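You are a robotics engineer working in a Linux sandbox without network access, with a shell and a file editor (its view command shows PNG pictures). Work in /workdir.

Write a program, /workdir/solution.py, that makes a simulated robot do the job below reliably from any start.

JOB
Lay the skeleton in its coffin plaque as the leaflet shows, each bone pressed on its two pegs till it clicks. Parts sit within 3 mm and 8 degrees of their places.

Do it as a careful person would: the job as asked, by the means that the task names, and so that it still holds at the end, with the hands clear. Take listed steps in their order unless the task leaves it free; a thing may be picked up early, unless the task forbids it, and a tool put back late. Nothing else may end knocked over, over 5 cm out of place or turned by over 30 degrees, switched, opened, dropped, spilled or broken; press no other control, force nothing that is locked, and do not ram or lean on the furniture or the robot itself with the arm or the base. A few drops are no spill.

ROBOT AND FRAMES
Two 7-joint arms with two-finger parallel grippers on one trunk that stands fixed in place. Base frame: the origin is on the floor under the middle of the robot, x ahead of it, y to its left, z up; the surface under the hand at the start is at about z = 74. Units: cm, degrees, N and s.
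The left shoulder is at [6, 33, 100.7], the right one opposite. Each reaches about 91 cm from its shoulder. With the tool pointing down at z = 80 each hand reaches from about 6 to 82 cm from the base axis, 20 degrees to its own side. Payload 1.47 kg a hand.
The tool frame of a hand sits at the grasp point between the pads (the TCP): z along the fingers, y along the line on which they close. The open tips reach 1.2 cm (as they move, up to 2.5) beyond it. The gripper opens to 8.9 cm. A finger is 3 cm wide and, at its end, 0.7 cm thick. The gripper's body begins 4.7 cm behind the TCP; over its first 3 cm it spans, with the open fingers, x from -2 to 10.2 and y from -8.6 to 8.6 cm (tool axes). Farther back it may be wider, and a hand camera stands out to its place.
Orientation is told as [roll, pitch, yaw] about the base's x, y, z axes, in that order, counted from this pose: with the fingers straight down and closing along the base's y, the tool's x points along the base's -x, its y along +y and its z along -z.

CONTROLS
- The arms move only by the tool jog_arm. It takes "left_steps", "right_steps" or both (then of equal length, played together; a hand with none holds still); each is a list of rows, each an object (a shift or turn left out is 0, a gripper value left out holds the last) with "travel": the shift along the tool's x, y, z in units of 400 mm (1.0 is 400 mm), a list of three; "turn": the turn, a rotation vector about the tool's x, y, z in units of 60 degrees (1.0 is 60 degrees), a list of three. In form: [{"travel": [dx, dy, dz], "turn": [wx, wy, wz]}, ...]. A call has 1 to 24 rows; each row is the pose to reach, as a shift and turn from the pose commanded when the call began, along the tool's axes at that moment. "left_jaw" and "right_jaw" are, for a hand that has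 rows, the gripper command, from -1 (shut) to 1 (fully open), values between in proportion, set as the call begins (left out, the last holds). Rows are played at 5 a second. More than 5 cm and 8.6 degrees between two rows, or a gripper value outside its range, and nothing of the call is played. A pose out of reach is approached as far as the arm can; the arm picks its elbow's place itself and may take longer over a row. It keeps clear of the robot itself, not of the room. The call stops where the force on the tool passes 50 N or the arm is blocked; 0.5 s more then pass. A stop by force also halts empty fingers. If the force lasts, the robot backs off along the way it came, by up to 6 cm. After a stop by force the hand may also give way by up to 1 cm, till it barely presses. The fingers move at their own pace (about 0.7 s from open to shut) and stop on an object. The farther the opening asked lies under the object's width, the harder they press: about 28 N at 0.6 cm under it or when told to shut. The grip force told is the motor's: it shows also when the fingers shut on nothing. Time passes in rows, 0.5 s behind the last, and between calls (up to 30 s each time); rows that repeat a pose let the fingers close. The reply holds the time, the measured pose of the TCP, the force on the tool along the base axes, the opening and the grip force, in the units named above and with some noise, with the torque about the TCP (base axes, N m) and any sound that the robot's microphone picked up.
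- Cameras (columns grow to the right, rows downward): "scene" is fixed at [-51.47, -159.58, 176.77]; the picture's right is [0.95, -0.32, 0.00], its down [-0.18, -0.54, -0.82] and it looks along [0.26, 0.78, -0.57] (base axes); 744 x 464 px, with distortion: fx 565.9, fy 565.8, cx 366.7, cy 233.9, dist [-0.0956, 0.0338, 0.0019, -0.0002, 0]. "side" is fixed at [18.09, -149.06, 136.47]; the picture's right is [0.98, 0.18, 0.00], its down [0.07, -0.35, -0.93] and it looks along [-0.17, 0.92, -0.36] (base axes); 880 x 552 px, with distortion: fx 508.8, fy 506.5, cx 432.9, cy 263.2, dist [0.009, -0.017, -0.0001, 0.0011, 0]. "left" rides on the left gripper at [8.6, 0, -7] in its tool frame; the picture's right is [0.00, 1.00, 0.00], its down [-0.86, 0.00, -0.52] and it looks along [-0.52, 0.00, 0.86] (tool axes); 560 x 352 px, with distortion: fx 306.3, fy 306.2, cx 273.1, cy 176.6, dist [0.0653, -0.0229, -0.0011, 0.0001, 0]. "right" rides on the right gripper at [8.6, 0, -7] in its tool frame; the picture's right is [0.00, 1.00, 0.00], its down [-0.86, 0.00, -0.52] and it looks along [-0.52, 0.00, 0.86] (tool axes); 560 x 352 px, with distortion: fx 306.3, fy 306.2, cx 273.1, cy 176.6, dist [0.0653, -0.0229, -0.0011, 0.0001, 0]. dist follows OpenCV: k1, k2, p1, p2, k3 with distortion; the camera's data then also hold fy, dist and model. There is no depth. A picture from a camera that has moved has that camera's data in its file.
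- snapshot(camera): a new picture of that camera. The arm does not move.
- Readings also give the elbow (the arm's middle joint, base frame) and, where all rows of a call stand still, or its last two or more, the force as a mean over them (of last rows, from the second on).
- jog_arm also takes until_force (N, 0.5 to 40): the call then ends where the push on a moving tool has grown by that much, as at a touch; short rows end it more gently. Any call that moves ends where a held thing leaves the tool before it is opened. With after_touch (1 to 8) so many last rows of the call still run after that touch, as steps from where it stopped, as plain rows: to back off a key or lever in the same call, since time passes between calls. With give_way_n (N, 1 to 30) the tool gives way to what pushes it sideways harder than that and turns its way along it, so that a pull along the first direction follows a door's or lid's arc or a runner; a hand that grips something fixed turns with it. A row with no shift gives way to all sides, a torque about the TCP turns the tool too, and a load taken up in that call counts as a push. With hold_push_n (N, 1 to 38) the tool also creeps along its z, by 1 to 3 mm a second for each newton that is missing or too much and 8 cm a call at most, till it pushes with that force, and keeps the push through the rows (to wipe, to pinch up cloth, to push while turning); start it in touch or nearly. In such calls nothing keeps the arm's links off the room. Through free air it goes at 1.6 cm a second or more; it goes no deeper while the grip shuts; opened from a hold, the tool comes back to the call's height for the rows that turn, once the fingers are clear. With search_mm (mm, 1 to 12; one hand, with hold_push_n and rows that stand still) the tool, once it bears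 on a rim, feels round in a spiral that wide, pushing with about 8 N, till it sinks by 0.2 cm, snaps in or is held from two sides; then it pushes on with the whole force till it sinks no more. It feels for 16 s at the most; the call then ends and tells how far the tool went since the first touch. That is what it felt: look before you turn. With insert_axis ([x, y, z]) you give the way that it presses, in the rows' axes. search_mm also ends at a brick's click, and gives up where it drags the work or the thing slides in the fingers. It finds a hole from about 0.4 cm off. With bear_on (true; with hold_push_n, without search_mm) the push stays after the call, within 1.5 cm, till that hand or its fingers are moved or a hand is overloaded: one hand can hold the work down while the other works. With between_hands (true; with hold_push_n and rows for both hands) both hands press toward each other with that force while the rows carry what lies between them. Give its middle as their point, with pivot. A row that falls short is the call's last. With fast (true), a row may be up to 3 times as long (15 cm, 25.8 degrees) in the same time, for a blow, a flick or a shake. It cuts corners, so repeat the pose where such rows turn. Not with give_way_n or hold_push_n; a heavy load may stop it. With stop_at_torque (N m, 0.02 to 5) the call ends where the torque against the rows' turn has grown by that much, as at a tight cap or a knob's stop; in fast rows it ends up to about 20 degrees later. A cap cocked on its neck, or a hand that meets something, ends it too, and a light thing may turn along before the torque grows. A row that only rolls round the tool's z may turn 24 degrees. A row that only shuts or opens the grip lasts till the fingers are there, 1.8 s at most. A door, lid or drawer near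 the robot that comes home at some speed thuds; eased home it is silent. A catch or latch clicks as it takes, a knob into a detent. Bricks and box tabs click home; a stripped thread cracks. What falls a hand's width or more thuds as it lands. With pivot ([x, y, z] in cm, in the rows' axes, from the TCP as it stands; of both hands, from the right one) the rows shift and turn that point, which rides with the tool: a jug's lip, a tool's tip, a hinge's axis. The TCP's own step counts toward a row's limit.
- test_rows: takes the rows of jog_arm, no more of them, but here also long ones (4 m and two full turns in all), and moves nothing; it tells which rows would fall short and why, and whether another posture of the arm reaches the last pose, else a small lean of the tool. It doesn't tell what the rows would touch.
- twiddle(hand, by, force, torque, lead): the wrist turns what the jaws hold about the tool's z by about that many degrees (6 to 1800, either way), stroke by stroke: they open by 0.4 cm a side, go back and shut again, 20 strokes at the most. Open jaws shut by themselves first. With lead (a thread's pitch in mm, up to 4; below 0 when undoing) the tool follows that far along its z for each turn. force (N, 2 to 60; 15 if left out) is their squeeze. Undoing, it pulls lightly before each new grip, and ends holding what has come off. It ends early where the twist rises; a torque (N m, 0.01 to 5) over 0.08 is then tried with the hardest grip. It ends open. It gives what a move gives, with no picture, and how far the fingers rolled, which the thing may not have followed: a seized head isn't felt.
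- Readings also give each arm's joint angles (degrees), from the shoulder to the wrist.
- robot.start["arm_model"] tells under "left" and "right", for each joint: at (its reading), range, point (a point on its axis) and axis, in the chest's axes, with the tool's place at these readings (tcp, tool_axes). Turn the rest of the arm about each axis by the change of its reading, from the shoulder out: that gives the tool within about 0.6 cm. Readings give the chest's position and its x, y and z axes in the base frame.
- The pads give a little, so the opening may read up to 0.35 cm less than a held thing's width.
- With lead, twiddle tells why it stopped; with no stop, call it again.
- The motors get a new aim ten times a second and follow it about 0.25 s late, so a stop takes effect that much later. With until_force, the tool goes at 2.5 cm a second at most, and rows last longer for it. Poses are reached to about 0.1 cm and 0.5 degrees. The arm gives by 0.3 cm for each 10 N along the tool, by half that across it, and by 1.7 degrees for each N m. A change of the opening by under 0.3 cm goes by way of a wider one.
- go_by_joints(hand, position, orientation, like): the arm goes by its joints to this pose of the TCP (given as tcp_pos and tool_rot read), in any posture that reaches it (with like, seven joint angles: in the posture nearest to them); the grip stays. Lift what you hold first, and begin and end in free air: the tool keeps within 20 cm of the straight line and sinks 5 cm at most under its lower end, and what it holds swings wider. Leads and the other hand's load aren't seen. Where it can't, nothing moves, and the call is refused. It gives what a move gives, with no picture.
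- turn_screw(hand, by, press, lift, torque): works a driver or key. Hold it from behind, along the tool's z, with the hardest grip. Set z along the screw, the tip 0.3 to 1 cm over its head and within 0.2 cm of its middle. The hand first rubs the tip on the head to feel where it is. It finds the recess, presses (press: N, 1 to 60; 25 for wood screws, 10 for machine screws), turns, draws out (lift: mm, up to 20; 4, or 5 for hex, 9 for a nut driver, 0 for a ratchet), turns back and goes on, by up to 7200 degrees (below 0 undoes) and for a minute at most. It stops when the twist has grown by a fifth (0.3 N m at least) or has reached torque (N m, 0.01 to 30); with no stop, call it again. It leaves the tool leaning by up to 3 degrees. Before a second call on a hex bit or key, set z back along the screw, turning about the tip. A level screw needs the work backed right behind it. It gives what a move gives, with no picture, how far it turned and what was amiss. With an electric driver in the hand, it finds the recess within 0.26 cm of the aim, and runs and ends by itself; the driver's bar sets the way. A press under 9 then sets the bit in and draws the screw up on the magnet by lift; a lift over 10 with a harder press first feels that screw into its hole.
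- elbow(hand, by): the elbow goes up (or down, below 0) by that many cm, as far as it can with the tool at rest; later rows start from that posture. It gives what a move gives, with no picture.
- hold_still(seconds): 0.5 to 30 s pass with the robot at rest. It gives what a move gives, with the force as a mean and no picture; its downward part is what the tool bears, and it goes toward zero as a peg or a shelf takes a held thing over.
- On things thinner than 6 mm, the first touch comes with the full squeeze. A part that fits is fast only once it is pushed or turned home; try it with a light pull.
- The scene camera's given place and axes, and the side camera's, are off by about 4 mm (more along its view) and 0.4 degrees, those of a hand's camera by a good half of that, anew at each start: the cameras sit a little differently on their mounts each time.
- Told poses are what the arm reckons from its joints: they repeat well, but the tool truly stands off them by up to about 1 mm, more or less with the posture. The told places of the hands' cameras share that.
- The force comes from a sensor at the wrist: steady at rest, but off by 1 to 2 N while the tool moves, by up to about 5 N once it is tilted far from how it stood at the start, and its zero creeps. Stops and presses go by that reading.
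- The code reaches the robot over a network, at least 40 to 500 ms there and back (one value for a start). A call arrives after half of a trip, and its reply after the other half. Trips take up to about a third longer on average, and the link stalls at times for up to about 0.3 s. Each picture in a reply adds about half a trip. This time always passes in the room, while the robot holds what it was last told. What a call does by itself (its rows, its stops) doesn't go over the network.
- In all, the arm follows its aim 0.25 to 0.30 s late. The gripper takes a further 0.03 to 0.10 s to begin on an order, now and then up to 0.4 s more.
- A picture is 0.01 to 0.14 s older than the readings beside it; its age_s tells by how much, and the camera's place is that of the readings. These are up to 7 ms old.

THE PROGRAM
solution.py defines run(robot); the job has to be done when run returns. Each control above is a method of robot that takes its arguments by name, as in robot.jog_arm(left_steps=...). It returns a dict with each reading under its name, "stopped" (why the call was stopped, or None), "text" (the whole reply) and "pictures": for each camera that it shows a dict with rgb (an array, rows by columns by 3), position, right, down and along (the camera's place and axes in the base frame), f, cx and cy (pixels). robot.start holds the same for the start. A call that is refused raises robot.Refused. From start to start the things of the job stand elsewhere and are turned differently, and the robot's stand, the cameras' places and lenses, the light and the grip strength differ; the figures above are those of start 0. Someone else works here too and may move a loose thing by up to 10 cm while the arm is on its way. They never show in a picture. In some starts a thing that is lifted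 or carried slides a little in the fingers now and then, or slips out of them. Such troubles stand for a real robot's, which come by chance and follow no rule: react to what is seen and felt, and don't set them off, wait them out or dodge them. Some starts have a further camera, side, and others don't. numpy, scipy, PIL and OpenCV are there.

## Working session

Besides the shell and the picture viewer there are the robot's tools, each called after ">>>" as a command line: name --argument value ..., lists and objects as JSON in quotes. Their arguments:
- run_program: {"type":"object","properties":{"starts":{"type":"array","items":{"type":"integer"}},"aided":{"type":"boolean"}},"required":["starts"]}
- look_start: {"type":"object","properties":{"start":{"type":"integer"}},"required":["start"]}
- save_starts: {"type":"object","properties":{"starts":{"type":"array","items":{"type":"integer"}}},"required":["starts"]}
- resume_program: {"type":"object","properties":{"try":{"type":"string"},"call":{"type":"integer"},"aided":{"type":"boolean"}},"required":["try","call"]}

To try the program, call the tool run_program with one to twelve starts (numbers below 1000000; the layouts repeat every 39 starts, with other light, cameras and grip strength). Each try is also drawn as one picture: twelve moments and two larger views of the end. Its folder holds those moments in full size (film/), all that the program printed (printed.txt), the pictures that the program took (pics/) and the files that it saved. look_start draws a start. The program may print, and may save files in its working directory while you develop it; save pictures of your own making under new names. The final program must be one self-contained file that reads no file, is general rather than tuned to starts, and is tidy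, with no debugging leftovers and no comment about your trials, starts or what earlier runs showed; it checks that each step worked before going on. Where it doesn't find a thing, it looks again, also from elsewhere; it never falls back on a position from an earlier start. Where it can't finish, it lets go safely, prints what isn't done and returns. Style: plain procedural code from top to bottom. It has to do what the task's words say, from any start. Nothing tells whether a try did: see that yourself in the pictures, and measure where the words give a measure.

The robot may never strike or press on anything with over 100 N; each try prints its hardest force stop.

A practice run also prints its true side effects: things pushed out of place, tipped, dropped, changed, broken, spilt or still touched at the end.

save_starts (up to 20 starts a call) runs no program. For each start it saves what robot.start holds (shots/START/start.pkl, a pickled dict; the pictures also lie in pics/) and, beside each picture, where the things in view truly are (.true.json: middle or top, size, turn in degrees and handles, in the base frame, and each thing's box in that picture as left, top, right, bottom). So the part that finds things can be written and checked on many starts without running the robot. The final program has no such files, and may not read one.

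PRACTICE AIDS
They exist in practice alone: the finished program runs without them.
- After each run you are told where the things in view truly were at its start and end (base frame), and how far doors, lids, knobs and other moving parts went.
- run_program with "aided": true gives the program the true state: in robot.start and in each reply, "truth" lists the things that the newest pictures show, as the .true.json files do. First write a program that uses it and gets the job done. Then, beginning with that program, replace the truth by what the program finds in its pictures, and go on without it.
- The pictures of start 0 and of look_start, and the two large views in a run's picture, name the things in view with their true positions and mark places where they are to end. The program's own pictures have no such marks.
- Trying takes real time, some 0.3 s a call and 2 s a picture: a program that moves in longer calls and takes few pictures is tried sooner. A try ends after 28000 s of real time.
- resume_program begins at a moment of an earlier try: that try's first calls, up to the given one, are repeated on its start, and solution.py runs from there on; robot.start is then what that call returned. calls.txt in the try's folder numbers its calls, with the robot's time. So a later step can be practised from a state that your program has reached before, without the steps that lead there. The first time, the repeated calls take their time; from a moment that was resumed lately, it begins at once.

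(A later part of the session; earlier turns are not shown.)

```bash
    centre = place(plaque_for(job, hand), [0, -1.5, PLAQUE_THICKNESS])
    views = views + [look_at(job, hand, centre, 20, turn, leans)
                     for turn, leans in ((-55, (12, 25, 35, 45)), (55, (12, 25, 35, 45)), (0, (35, 45, 55)))]
    sightings = []
    for view in filter(None, views):
        plaque = plaque_for(job, hand)
        numbers, seen = find_pegs(view, plaque, ALL_PEGS, 1.2)
        if len(numbers) >= 8:
            job["plaque"], errors = fit_plaque(plaque, ALL_PEGS[numbers], seen, np.ones(len(numbers)))
            pixels = project(view, place(nudged(plaque, [0, 0, PEG_MIDDLE, 0, 0, 0]), seen))
            sightings.append((view, ALL_PEGS[numbers][errors < 0.3], pixels[errors < 0.3]))
    if len(sightings) < 3:
        return False
    felt = touch_plaque(job, hand)
    if felt is None:
        return False

    def misfit(unknown):
        mount, pegs = unknown[:6], flat_frame(unknown[6], unknown[7], unknown[8] + PEG_MIDDLE, unknown[9])
        errors = [(project(view, place(pegs, which), nudged(view["told"], mount)) - pixels).ravel()
                  for view, which, pixels in sightings]
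        return np.concatenate(errors + [mount / [0.3, 0.3, 0.3, 0.3, 0.3, 0.3], [(unknown[8] - felt) / 0.03]])

    fit = least_squares(misfit, [*np.zeros(6), *job["plaque"][:2, 3], felt, yaw_of(job["plaque"])], loss="soft_l1")
    log("calibrate", hand, [len(s[1]) for s in sightings], fit.x, "felt", felt, "res", np.median(np.abs(fit.fun)), np.percentile(np.abs(fit.fun), 90))  # dev
    if np.percentile(np.abs(fit.fun), 90) > 2.0 or np.abs(fit.x[:6]).max() > 1.5:
        return False
    job["mount"][hand], job["table"][hand] = fit.x[:6], felt
    job["plaque"] = flat_frame(*fit.x[6:])
    for view, _, _ in sightings:
        view["frame"] = nudged(view["told"], job["mount"][hand])
    return True


def locate_plaque(job, hand):
    """Find the plaque anew from above."""
    for distance, turn in ((34, 0), (42, 25), (42, -25)):
        view = look_at(job, hand, job["plaque"][:3, 3], distance, turn)
        plaque = find_plaque([view], job["table"][hand]) if view else None
        if plaque is not None:
            job["plaque"] = plaque
            return True
    return False


def on_leaflet(job, point):
    column, row = np.clip(np.round((point[:2] - MAP_LOW) / MAP_STEP), 0, (MAP_HIGH - MAP_LOW) / MAP_STEP).astype(int)
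    return job["leaflets"][row, column] > 4


def note_bones(job, hand, view, centre=None, radius=None):
    """Bring the list of loose bones up to date with a picture, or with its part round the centre."""
    low, high = (MAP_LOW, MAP_HIGH) if centre is None else (centre[:2] - radius, centre[:2] + radius)
    found = []
    for bone in find_bones(view, low, high, job["table"][hand] + BONE_THICKNESS):
        middle = bone["frame"][:3, 3]
        bone["pixel"] = pixel_size(view, middle)
        if not on_leaflet(job, middle) and outside_plaque(place(np.linalg.inv(job["plaque"]), middle)) > 0.5:
            found.append(bone)
    for bone in found:
        same = [old for old in job["bones"] if covers(old, bone["frame"][:3, 3], 0.5)]
        if centre is not None or all(old["likeness"] < bone["likeness"] for old in same):
            job["bones"] = [old for old in job["bones"] if not any(old is one for one in same)] + [bone]
    return found


def forget(job, bone):
    job["bones"] = [other for other in job["bones"] if other is not bone]


def survey(job):
    """Ready both arms and their cameras, and find the plaque, the leaflets and the bones."""
    start = [prepare(job["now"]["pictures"][hand], job["mount"][hand]) for hand in SIDE]
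    for hand in SIDE:
        here = measured_pose(job, hand)
        glide(job, hand, [np.array([*rest_pose(hand)[:3] + [4, 0, 2], *here[3:]])])
        if not take_posture(job, hand, rest_pose(hand)):
            return False
    table = job["table"]["left"]
    job["plaque"] = find_plaque(start, table)
    middle = 0.0 if job["plaque"] is None else np.clip(job["plaque"][1, 3], -10, 15)
    views = {hand: sweep(job, hand, middle) for hand in SIDE}
    job["plaque"] = find_plaque(views["left"] + views["right"], table)
    if job["plaque"] is None:
        views = {hand: views[hand] + sweep(job, hand, middle, 8) for hand in SIDE}
        job["plaque"] = find_plaque(views["left"][3:] + views["right"][3:], table)
    if job["plaque"] is None:
        return False
    paper = map_leaflets(start + views["left"] + views["right"], table, job["plaque"])
    job["leaflets"] = ndimage.maximum_filter(paper, 5)
    dev_survey(job, paper, start + views["left"] + views["right"])  # dev
    for hand in ("right", "left"):
        if not (calibrate(job, hand, views[hand])
                or any(locate_plaque(job, hand) and calibrate(job, hand, []) for _ in range(3))):
            return False
        for view in views[hand]:
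            view["frame"] = nudged(view["told"], job["mount"][hand])
            note_bones(job, hand, view)
    log("bones", [(b["kind"], round(b["likeness"], 2)) for b in job["bones"]])  # dev
    return True


def candidates(job, kind):
    """The loose bones of a kind, no more than are still to be laid."""
    wanted = sum(slot[0] == kind for slot in SLOTS) - sum(slot[0] == kind for slot in job["seated"])
    bones = sorted((bone for bone in job["bones"] if bone["kind"] == kind), key=lambda bone: -bone["likeness"])
    return [bone for bone in bones[:wanted] if bone["likeness"] > min(bones[0]["likeness"] - 0.1, 0.85)]


def search(job, kind, round_number):
    """Look over the whole table again, from other places each time, until a bone of the kind is seen."""
    shift = (0, 7, -7, 12)[round_number % 4]
    for hand in sorted(SIDE, key=lambda one: one != job["working"]):
        for view in sweep(job, hand, np.clip(job["plaque"][1, 3], -10, 15), shift):
            note_bones(job, hand, view)
        if candidates(job, kind):
            return


# ------------------------------------------------------------------------------ choosing a grip

TIP_CLEARANCE = 0.25
CARRY_HEIGHT = 3.2
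LOOK_BACK = 4.5


def width_across(kind, turn):
    return BONES[kind]["size"][1 if 45 < turn % 180 < 135 else 0]


def grip_pose(job, hand, kind, frame, turn, lean):
    """The pose that grips the bone with this top face; at turn 0 the camera faces the bone's head end."""
    span = min(3.0, 0.85 / np.tan(np.radians(lean)))
    if 45 < turn % 180 < 135:
        corner = -0.35 * span
    elif BONES[kind]["reversible"]:
        corner = BONES[kind]["waist"] - 0.2
    else:
        corner = BONES[kind]["waist"] * np.cos(np.radians(turn)) - 0.25 * span
    azimuth = yaw_of(frame) + 90 + turn
    point = frame[:3, 3] + corner * heading(azimuth) + [0, 0, TIP_CLEARANCE - BONE_THICKNESS]
    return pose_with(hand, finger_corner(width_across(kind, turn)), point, azimuth, lean)


def finger_room(job, bone, pose, opening):
    """How far the opened fingers stay from the plaque and from the other bones."""
    tip = finger_corner(opening)[2]
    outline = [(x, side * (opening / 2 + y), z) for side in (-1, 1) for y in (0, 0.45, 0.9)
               for x in np.linspace(-1.5, 1.5, 6) for z in (tip, tip - 1.0)]
    points = place(tool_frame(pose), outline)
    points = points[points[:, 2] < points[:, 2].min() + 1.4]
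    near = [other for other in job["bones"] if other is not bone and other["likeness"] > 0.78
            and np.linalg.norm(other["frame"][:2, 3] - pose[:2]) < 10]
    return min([outside_plaque(place(np.linalg.inv(job["plaque"]), points)).min() - 0.45]
               + [distance_from(other, points).min() for other in near])


def picking_cost(job, hand, bone, turn, lean):
    """How awkward it is to pick the bone up in that way, or None if it can't be done."""
    pose = grip_pose(job, hand, bone["kind"], bone["frame"], turn, lean)
    if not (can_stand(job, hand, pose) and can_stand(job, hand, raised(pose, CARRY_HEIGHT))):
        return None
    room = finger_room(job, bone, pose, width_across(bone["kind"], turn) + 0.8)
    if room < 0.1:
        return None
    return (abs(lean - 10) + 0.2 * max(abs(pose[3] - outward(hand, pose)) - 100, 0) + 3 * (hand != job["working"])
            + 20 * max(0.5 - room, 0) + 8 * job["setbacks"].count((bone["kind"], hand, turn)))


def slot_frame(job, hand, slot):
    """The top face of the bone when it sits in its slot."""
    return nudged(plaque_for(job, hand), [*slot[1], PLAQUE_THICKNESS + BONE_THICKNESS, 0, 0, 0])


def hover(pose):
    """Beside a pose on the plaque, from where the camera sees both the held bone and its pegs."""
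    return raised(pose, CARRY_HEIGHT - PLAQUE_THICKNESS, LOOK_BACK)


def direct_plans(job, bone, slots):
    """All ways to take a bone straight to one of the slots."""
    kind = bone["kind"]
    plans = []
    for hand in SIDE:
        for turn in (0, 180):
            for lean in (6, 10, 14, 18, 22, 26, 30):
                cost = picking_cost(job, hand, bone, turn, lean)
                for slot in slots if cost is not None else []:
                    for end in (0, 180) if BONES[kind]["reversible"] else (turn,):
                        pose = grip_pose(job, hand, kind, slot_frame(job, hand, slot), end, lean)
                        if all(can_stand(job, hand, one) for one in (pose, raised(pose, 2), hover(pose))):
                            awkward = 0.4 * max(abs(pose[3] - outward(hand, pose)) - 80, 0) \
                                + 0.1 * np.linalg.norm(pose[:2] - bone["frame"][:2, 3])
                            plans.append(dict(bone=bone, hand=hand, turn=turn, lean=lean, slot=slot,
                                              cost=cost + awkward + max(lean - 18, 0), flip=end - turn))
    return plans


def free_spots(job, bone):
    """Bare places among the kit's parts, the roomiest and best reached by both arms first."""
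    others = [other for other in job["bones"] if other is not bone]
    spots = place(flat_frame(0, 0, 0, 0), grid((34, -30), (66, 40), 2.0).reshape(-1, 2))
    room = np.min([outside_plaque(place(np.linalg.inv(job["plaque"]), spots)) - 0.5]
                  + [distance_from(other, spots) for other in others], axis=0)
    inside = np.array([cv2.pointPolygonTest(job["work area"], tuple(spot[:2]), True) for spot in spots])
    cost = 6 * np.maximum(6.5 - room, 0) + 0.25 * np.linalg.norm(spots[:, :2] - [46, 0], axis=1) + 3 * np.maximum(2 - inside, 0)
    return [spots[index] for index in np.argsort(cost) if room[index] > 3.8 and inside[index] > -3]


def staging_plans(job, bone, slots):
    """Ways to move a bone to a spot, and turn it there, from which it can go straight to a slot."""
    picks = [(picking_cost(job, hand, bone, turn + skew, lean), hand, turn, skew, lean) for hand in SIDE
             for turn in (0, 90, 180, 270) for skew in (0, -20, 20) for lean in (6, 10, 16, 22, 28, 34, 40, 46, 52)]
    picks = sorted((cost + 6 * (turn % 180 > 0) + abs(skew), hand, turn + skew, lean)
                   for cost, hand, turn, skew, lean in picks if cost is not None)
    plans = []
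    for spot in free_spots(job, bone)[:60:4] if picks else []:
        for swing in (0, -50, 50, -90, 90):
            staged = dict(bone, frame=flat_frame(*spot[:2], bone["frame"][2, 3], yaw_of(job["plaque"]) + swing))
            onward = direct_plans(dict(job, bones=[other for other in job["bones"] if other is not bone]), staged, slots)
            for cost, hand, turn, lean in picks[:12] if onward else []:
                pose = grip_pose(job, hand, bone["kind"], staged["frame"], turn, lean)
                if can_stand(job, hand, pose) and can_stand(job, hand, raised(pose, CARRY_HEIGHT)):
                    total = 12 + cost + min(plan["cost"] for plan in onward) + 0.3 * max(abs(pose[3] - outward(hand, pose)) - 80, 0)
                    plans.append(dict(bone=bone, hand=hand, turn=turn, lean=lean, slot=None, staged=staged["frame"], cost=total))
        if plans:
            break
    return plans


def choose_plan(job, bones, slots):
    plans = [plan for bone in bones for plan in direct_plans(job, bone, slots)]
    if not plans or min(plan["cost"] for plan in plans) > 30:
        plans += [plan for bone in bones for plan in staging_plans(job, bone, slots)]
    return min(plans, key=lambda plan: plan["cost"], default=None)


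# ---------------------------------------------------------------------------- handling one bone


def look_closely(job, plan):
    """Check from just above that the bone is still there. Gives the bone as now seen, or None."""
    hand, bone = plan["hand"], plan["bone"]
    pose = grip_pose(job, hand, bone["kind"], bone["frame"], plan["turn"], plan["lean"])
    options = [raised(pose, height, back) for height, back in ((5, 3), (4, 1.5), (CARRY_HEIGHT, 0))]
    above = next(option for option in options if option is options[-1] or can_stand(job, hand, option))
    if not travel(job, hand, above, opening=width_across(bone["kind"], plan["turn"]) + 1.2):
        return None
    forget(job, bone)
    middle = bone["frame"][:3, 3]
    seen = note_bones(job, hand, take_picture(job, hand), middle, 8)
    for one in seen:
        turned = wrap(yaw_of(one["frame"]) - yaw_of(bone["frame"]))
        if BONES[one["kind"]]["reversible"] and abs(turned) > 90:
            one["frame"], turned = nudged(one["frame"], [0, 0, 0, 0, 0, 180]), wrap(turned + 180)
        if one["kind"] == bone["kind"] and np.linalg.norm(one["frame"][:2, 3] - middle[:2]) < 1.5 and abs(turned) < 12:
            log("close look", one["kind"], one["likeness"], one["frame"][:2, 3], yaw_of(one["frame"]), "was", middle[:2])  # dev
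            return one
    log("close look: not there", bone["kind"], middle, [(b["kind"], b["likeness"]) for b in seen])  # dev
    if not any(one["kind"] == bone["kind"] for one in seen):
        look_around(job, hand, middle)
    return None


def look_around(job, hand, point):
    view = look_at(job, hand, np.array([*point[:2], job["table"][hand]]), 28)
    if view:
        note_bones(job, hand, view, point, 18)


def is_holding(job, hand):
    return opening_of(job, hand) > 0.7


def fit_held(view, kind, frame):
    frame, likeness = fit_bone(view, kind, frame)
    return fit_bone(view, kind, frame, margin=-0.08)[0], likeness


def pick(job, plan, bone):
    """Grip the bone and lift it. Gives its top face in the tool's frame, or None."""
    hand, kind = plan["hand"], bone["kind"]
    width = width_across(kind, plan["turn"])
    pose = grip_pose(job, hand, kind, bone["frame"], plan["turn"], plan["lean"])
    opening = width + (1.2 if finger_room(job, bone, pose, width + 1.2) > 0.3 else 0.7)
    glide(job, hand, [raised(pose, 2.0), raised(pose, 1.3)], opening=opening)
    settle(job, hand, raised(pose, 1.3), 0.12)
    touched = feel_down(job, hand, raised(pose, -1.0), 3)
    table = place(measured_frame(job, hand), finger_corner(opening_of(job, hand)))[2]
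    log("touch", touched, table)  # dev
    if not touched or abs(table - job["table"][hand]) > 0.35:
        glide(job, hand, [raised(pose, CARRY_HEIGHT)])
        return None
    pose[2] += table + BONE_THICKNESS - bone["frame"][2, 3]
    glide(job, hand, [pose])
    set_fingers(job, hand, 0)
    forget(job, bone)
    held = None
    if is_holding(job, hand):
        tool = measured_frame(job, hand)
        middle = place(np.linalg.inv(tool), [*bone["frame"][:2, 3], table + BONE_THICKNESS]) * [1, 0, 1]
        guess = flat_frame(*place(tool, middle), measured_pose(job, hand)[3] - 90 - 90 * round(plan["turn"] / 90))
        view = take_picture(job, hand)
        frame, likeness = fit_held(view, kind, guess)
        dev_held("gripped", job, hand, view, kind, guess, frame, likeness)  # dev
        if likeness > 0.5 or plan["slot"] is None:
            held = np.linalg.inv(tool) @ (frame if likeness > 0.5 else guess)
    if held is None:
        set_fingers(job, hand, opening)
    glide(job, hand, [raised(pose, CARRY_HEIGHT)])
    if held is None:
        look_around(job, hand, pose)
    return held


def pose_for(hand, held, frame):
    """The pose that brings the held bone's top face to the frame, as nearly as the hand can lean."""
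    nearest = pose_of(hand, frame @ np.linalg.inv(held))
    return pose_with(hand, held[:3, 3], frame[:3, 3], *nearest[3:])


def set_down(job, hand, kind, held, frame):
    """Lay the held bone on the table with its top face at the frame."""
    pose = pose_for(hand, held, frame)
    if travel(job, hand, raised(pose, CARRY_HEIGHT)) and is_holding(job, hand):
        glide(job, hand, [raised(pose, 1.5)])
        feel_down(job, hand, raised(pose, -0.8), 3)
        set_fingers(job, hand, opening_of(job, hand) + 1.0)
        glide(job, hand, [raised(pose, CARRY_HEIGHT)])
        job["bones"].append(dict(kind=kind, frame=frame, likeness=0.9))


def track_plaque(job, hand, view, slot):
    """Correct the plaque's place by the bare pegs, above all the slot's two. False if these aren't seen."""
    pegs = np.vstack([pegs_of(slot)] + [pegs_of(other) for other in SLOTS if other != slot and other not in job["seated"]])
    plaque = plaque_for(job, hand)
    numbers, seen = find_pegs(view, plaque, pegs, 0.6)
    if not {0, 1} <= set(numbers):
        log("pegs not seen", numbers)  # dev
        return False
    weights = 1 / (1 + np.linalg.norm(pegs[numbers] - slot[1], axis=1) / 4)
    plaque, errors = fit_plaque(plaque, pegs[numbers], seen, weights)
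    log("pegs", len(numbers), errors[:2], np.median(errors), plaque[:2, 3], yaw_of(plaque))  # dev
    if errors[:2].max() > 0.15 or np.median(errors) > 0.12:
        return False
    job["plaque"] = plaque
    return True


def seat(job, plan, held):
    """Press the held bone on its pegs. True once it has clicked home."""
    hand, slot, kind = plan["hand"], plan["slot"], plan["bone"]["kind"]
    flip = [0, 0, 0, 0, 0, plan["flip"]]
    for attempt in range(4):
        pose = pose_for(hand, held, nudged(slot_frame(job, hand, slot), flip))
        if not travel(job, hand, hover(pose)) or not is_holding(job, hand):
            log("LOST", job["now"]["text"])  # dev
            return False
        view = take_picture(job, hand)
        tool = measured_frame(job, hand)
        frame, likeness = fit_held(view, kind, tool @ held)
        dev_held("hover", job, hand, view, kind, tool @ held, frame, likeness)  # dev
        held = np.linalg.inv(tool) @ frame
        if not track_plaque(job, hand, view, slot):
            locate_plaque(job, hand)
            continue
        pose = pose_for(hand, held, nudged(slot_frame(job, hand, slot), flip))
        glide(job, hand, [raised(pose, 1.8), raised(pose, 1.25)])
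        settle(job, hand, raised(pose, 1.25), 0.05)
        job["heard"] = ""
        feel_down(job, hand, raised(pose, -0.6), 8)
        log("pressed", measured_pose(job, hand) - pose, job["now"][hand + "_force"], job["heard"], opening_of(job, hand))  # dev
        if "snap" in job["heard"]:
            set_fingers(job, hand, opening_of(job, hand) + 0.8)
            glide(job, hand, [raised(pose, 2.5)])
            return True
        glide(job, hand, [raised(pose, 2.0)])
    spots = free_spots(job, None)
    set_down(job, hand, kind, held, flat_frame(*spots[0][:2], job["table"][hand] + BONE_THICKNESS, yaw_of(job["plaque"]) + plan["flip"]))
    return False


def lay_bone(job, kind, slots):
    """Lay one bone of the kind in one of the slots. True if it sits there."""
    searches = 0
    for _ in range(12):
        plan = choose_plan(job, candidates(job, kind), slots)
        if plan is None:
            if searches == 4:
                return False
            search(job, kind, searches)
            searches += 1
            continue
        log("PLAN", kind, {k: v for k, v in plan.items() if k not in ("bone", "staged")}, plan["bone"]["frame"][:2, 3], "t", job["now"]["time"])  # dev
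        bone = look_closely(job, plan)
        held = pick(job, plan, bone) if bone else None
        if held is None:
            continue
        if plan["slot"] is None:
            set_down(job, plan["hand"], kind, held, plan["staged"])
        elif seat(job, plan, held):
            job["seated"].append(plan["slot"])
            return True
        if not is_holding(job, plan["hand"]):
            look_around(job, plan["hand"], measured_pose(job, plan["hand"]))
    return False


def run(robot):
    job = {"robot": robot, "now": robot.start, "heard": "", "working": None,
           "mount": {hand: np.zeros(6) for hand in SIDE}, "table": {hand: 74.0 for hand in SIDE},
           "leaflets": np.zeros(grid(MAP_LOW, MAP_HIGH, MAP_STEP).shape[:2]),
           "plaque": None, "bones": [], "seated": [], "setbacks": []}
    job["robot"] = dev_wrap(robot, job)  # dev
    if survey(job):
        parts = [bone["frame"][:2, 3] for bone in job["bones"] if bone["likeness"] > 0.85]
        job["work area"] = cv2.convexHull(np.vstack(parts + [place(job["plaque"], PURPLE_FACE)[:, :2]]).astype(np.float32))
        for kind, places in STEPS:
            for _ in places:
                lay_bone(job, kind, [slot for slot in SLOTS if slot[0] == kind and slot not in job["seated"]])
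    if job["working"]:
        park(job, job["working"])
    missing = [slot[0] for slot in SLOTS if slot not in job["seated"]]
    print("Not laid: " + ", ".join(missing) if missing else "All fifteen bones have clicked on their pegs.")
E
cat > src/z_dev.py <<'E'


# ---- dev only
import pickle as _pk, time as _tm
_DEV = {"n": 0, "truth": None, "lines": []}
_NM={'flat skeleton ribcage':'ribcage','flat skeleton skull':'skull','flat skeleton pelvis':'pelvis','thigh bone':'thigh','shin bone':'shin','flat skeleton foot':'foot','upper arm bone':'upper arm','forearm bone':'forearm','flat skeleton hand':'hand'}
def _f(a):
    if isinstance(a,(np.ndarray,)): return str(np.round(a.astype(float),2).tolist())
    if isinstance(a,(float,np.floating)): return "%.2f"%a
    if isinstance(a,dict): return " ".join("%s=%s"%(k,_f(v)) for k,v in a.items())
    if isinstance(a,(list,tuple)): return "["+",".join(_f(v) for v in a)+"]"
    return str(a)
def log(*a):
    with open("log.txt","a") as f: f.write("#%d "%_DEV["n"]+" ".join(_f(x) for x in a)+"\n")
class _Wrap:
    def __init__(s,r,job): s.r=r; s.start=r.start; s.Refused=r.Refused; s.job=job
    def __getattr__(s,name):
        def call(**kw):
            try: out=getattr(s.r,name)(**kw)
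            except s.r.Refused as e: log("REFUSED",name,str(e)); raise
            _DEV["n"]+=1
            if name=="snapshot":
                _DEV["truth"]=out.get("truth")
                j=s.job
                _pk.dump(dict(picture=out["pictures"][kw["camera"]],hand=kw["camera"],truth=out.get("truth"),now={k:v for k,v in j["now"].items() if k not in("pictures","truth")},mount=j["mount"][kw["camera"]],table=dict(j["table"]),plaque=j["plaque"],seated=list(j["seated"])),open("v%04d.pkl"%_DEV["n"],"wb"))
            else:
                extra=[l for l in out["text"].split("\n") if not l.startswith(("left","right","chest","time")) and "as much as was asked" not in l and l!="heard: snap"]
                if extra: log("NOTE",name,extra)
            return out
        return call
def dev_wrap(robot,job): return _Wrap(robot,job)
def dev_survey(job,paper,views):
    pts=place(flat_frame(0,0,74,0),grid(MAP_LOW,MAP_HIGH,MAP_STEP))
    st=np.array([np.where(in_picture(v,pts)[...,None],sample(v,v["rgb"],pts),0) for v in views]).max(0)
    st[...,0]=np.where(paper>0,255,st[...,0]); st[...,1]=np.where(paper>0,st[...,1]*0.6,st[...,1])
    cv2.imwrite("leaflets.png",st.transpose(1,0,2)[::-1,::-1,::-1].astype(np.uint8))
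def dev_held(tag,job,hand,view,kind,guess,frame,likeness):
    d=np.linalg.inv(guess)@frame
    f1=fit_bone(view,kind,guess)[0]; d1=np.linalg.inv(frame)@f1
    f6,l6=fit_bone(view,kind,frame,free=(0,1,2,3,5)); d6=np.linalg.inv(frame)@f6
    t=[x for x in _DEV["truth"] or [] if _NM.get(x["name"])==kind and np.linalg.norm(x["centre"][:2]-frame[:2,3])<2]
    tr=[(np.array(x["centre"])+[0,0,0.55]-frame[:3,3]).round(2).tolist()+[round(wrap(2*(x["yaw"]-yaw_of(frame)))/2),x["tilt"]] for x in t]
    log(tag,kind,"like",likeness,"moved",d[:2,3],yaw_of(d),"outline",d1[:2,3],yaw_of(d1),"free",d6[:3,3],Rotation.from_matrix(d6[:3,:3]).as_rotvec(degrees=True)[0],l6,"w",opening_of(job,hand),"true",tr)
    _pk.dump(dict(tag=tag,kind=kind,guess=guess,frame=frame),open("h%04d.pkl"%_DEV["n"],"wb"))
E
cat > build.py <<'E'
import sys,glob
dev=len(sys.argv)<2 or sys.argv[1]!='final'
s=''.join(open(f).read() for f in sorted(glob.glob('src/[a-y]_*.py')))
if dev: s+=open('src/z_dev.py').read()
else: s=''.join(l for l in s.splitlines(True) if not l.rstrip().endswith('# dev'))
open('solution.py','w').write(s); compile(s,'solution.py','exec'); print(len(s.splitlines()),'lines')
E
python3 build.py
cat > evalplan.py <<'E'
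import sys,time
exec(open('solution.py').read())
from reach import things
for s in range(39):
    T=things(s); pl=[t for t in T if 'plaque' in t['name']][0]
    job={"working":None,"table":{"left":74.,"right":74.},"leaflets":np.zeros(grid(MAP_LOW,MAP_HIGH,MAP_STEP).shape[:2]),"seated":[],"setbacks":[],
      "plaque":flat_frame(*pl['centre'][:2],74,pl['yaw']),"bones":[dict(kind=_NM[t['name']],frame=flat_frame(*t['centre'][:2],75.1,t['yaw']),likeness=.9) for t in T if t is not pl]}
    g=grid(MAP_LOW,MAP_HIGH,MAP_STEP)
    if abs(pl['yaw']+90)<20:
        x0=pl['centre'][0]+16.2 if s!=23 else 78; y0=pl['centre'][1]
        job["leaflets"]=ndimage.maximum_filter(np.clip((g[...,0]-x0)*1.8,0,30)*(np.abs(g[...,1]-y0+1)<20),5)
    parts=[b["frame"][:2,3] for b in job["bones"]]
    job["work area"]=cv2.convexHull(np.vstack(parts+[place(job["plaque"],PURPLE_FACE)[:,:2]]).astype(np.float32))
    out=[];t0=time.time()
    for kind,places in STEPS:
        for _ in places:
            for k in range(3):
                p=choose_plan(job,candidates(job,kind),[sl for sl in SLOTS if sl[0]==kind and sl not in job["seated"]])
                if p is None: out.append('FAIL '+kind+str([b['frame'][:2,3].tolist() for b in candidates(job,kind)])); break
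                job["working"]=p["hand"]; forget(job,p["bone"])
                if p["slot"] is None: job["bones"].append(dict(p["bone"],frame=p["staged"])); out.append('(%s%d/%d)'%(p['hand'][0],p['lean'],p['turn']))
                else: job["seated"].append(p["slot"]); out.append('%s%d%s'%(p['hand'][0],p['lean'],'r' if (p['turn']+p['flip'])%360 else '')); break
    print(s,' '.join(out),round(time.time()-t0))
E
python3 evalplan.py
```

```text
1168 lines
0 l10 l18 (r16/180) l10 l10 r10 r10 r10 l10 l10 l10 l10 l10 r10 l10 r10 1
1 l14 l14 r22 r10 r10 r10 r10 l10 (r10/180) l10 l10 l10 l10 l10 l10 (l10/180) l10 1
2 l10 r10 r10 r10 r10 r10 r10 r10 l10 l10 r22 r10 l10 l10 (r28/180) l10 1
3 (r10/180) r10 r10 (r10/180) r10 r10 l10 l10 l10 l10 r10 r10 r10 r10 r10 r10 (l34/180) r10 1
4 l10 l10 r10 r10 r10 r10 l10 r10 (l10/180) r10 r10 r10 l10 (r22/90) r10 r10 l10 1
5 l14 r14 r10 r10 l10 l10 r10 r10 r10 r10 r10 r10 r10 r10 (r22/180) r10 0
6 l10 r10 r10 r10 r10 r10 r10 l10 (r10/270) r10 r10 l10 l10 r10 l10 (r10/180) l10 1
7 l10 (l10/180) l18 (r10/180) r10 r10 r26 r10 l10 l10 l10 l10 r10 r10 r10 r10 r14 1
8 (r10/180) l10 (r10/0) l14 r10 r10 r10 r10 r10 r10 l10 l10 l10 l10 l10 l10 r10 1
9 r10 r10 (r10/180) l10 l10 r10 r10 r10 r10 l10 l10 l10 l10 r10 l10 l10 1
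10 (r10/0) l14 l26 (r10/180) l10 l10 r10 r10 l10 l10 (l10/180) r10 l10 l18 l10 (r40/90) r10 r10 l10 1
11 l10 (r10/180) l22 r22 r10 (r34/0) l10 l10 r10 r10 l10 l10 l10 l10 r10 r10 l10 1
12 r10 l10 (l10/180) l10 l10 l10 l10 r10 l10 r10r r10 r10 r10 r10 l10 r10 1
13 l18 (l10/180) l10 (r10/180) l10 l10 l10 l10 l26 (r16/90) r10 (l28/180) r10 r10 l10 l10 r10 r10 l10 1
14 l10 (r10/0) l10 r10 r10 l10 l10 l10 r10 (l10/180) r10 r10 l10 l10 r10 r10 l6 1
15 (l34/0) l10 (r10/0) l22 l10 l10 (r34/90) l10 l10 l10 l10 (l10/180) l10 l10 (l16/270) l10 l10 l10 l10 (l10/180) l10 2
16 l10 (r10/180) l18 r10 r10 l10 l10 r14 r10 (r10/180) r10 r10 l10 l10 r10 r10 r10 1
17 l10 (l10/180) l18 (l10/180) l10 l10 r14 l10 l10 l10 (l10/180) l10 l10 (l40/110) l10 l10 r18 l10 (l16/180) l10 1
18 r10 l26 r10 r10 r10 r10 (l28/270) l10 l10 r10 r10 l10 l10 r10 l10 (r10/180) l10 1
19 l10 (l10/180) l10 r10 r10 r10 r10 l10 l10 r10 r10 l10 l10 FAIL forearm[[85.5, 25.0]] (l10/180) l10 (r10/180) l10 1
20 l10 l10 (r10/270) r10 r10 l10 l10 l10 l10 l10 l10 l10 l10 l10 l10 l10 1
21 l10 l10 r10 r10 r10 r10 l10 r10 (l10/180) r10 l10 (l34/270) l10 l10 l10 l10 l10 1
22 (r10/270) l10 l10 r18 r10 l10 l10 l10 l10 r10 l10 l10 l10 l10 l10 l10 1
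23 r10 r22 r10 r10 l10 l10 r10 r10 r10 l10 (r40/160) r10 r10 r10 r10 r10 1
24 (r10/180) l10 (r10/180) l10 l22 l10 r22 r10 l10 l10 l10 l10 l18 l10 r18 l10 (r40/0) r10 1
25 r26 (r10/180) l30 (r16/270) l10 l10 r10 l10 r22 r10 l10 l10 r18 r10 l10 l10 r10 1
26 l10 (r40/90) l10 l10 l10 l10 l10 l10 l10 l10 l10 r10 r10 l10 l10 r10 1
27 (r10/180) l10 l10 (r40/270) r10 r10 l14 l10 l10 l10 r10 r10 r22 r10 l10 r10 (l46/90) l10 1
28 (r10/180) l10 r18 r14 r10 l10 l10 l10 l10 l10 l10 FAIL upper arm[[84.7, 20.6]] l10 l10 r10 (l22/90) l10 1
29 r10 l10 r10 r10 l10 l10 l10 l10 l10 l10 l10 l10 l10 l10 r10 0
30 r18 l30 l10 l10 r18 r10 r10 r10 r10 r10 l10 r10 l14 r10 l10 1
31 r14 (r22/270) r26 r10 r10 r10 r10 r10 r10 l14 l10 r18 r10 l10 r10 r10 1
32 l10 r10 r10 r10 r10 r10 (l52/90) l10 r10 r10 r10 r10 r10 l10 r10 (l46/180) r10 1
33 l10 r10r r10r l10 (r10/270) r10r r10r l10 l10r r22r r10r r10r r10r r10r l10 l10 1
34 l10 l10 l10 l10 r10 l10 l10 l10 l10 l10 l10 l10 l10 l10 r10 0
35 l10 r14 (r10/180) r10 l10 (r34/0) r10 r10 (l28/90) l10 l10 l6 l10 r10 r10 r10 l10 (r10/180) r10 1
36 l10 l18 (r10/180) l10 l10 r18 r10 r10 l10 l10 l10 l10 l22 (r34/0) l10 l10 l10 1
37 r14 (r10/180) r30 l10 l10 r10 r10 l10 r10 (r10/180) l10 l10 r10 (l10/90) l10 (r46/0) r10 r10 (r10/180) l10 2
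38 r14 l10 r10 r10 r10 r10 l10 r10 (l52/90) l10 l10 l10 l10 l10 l10 r10 1
```

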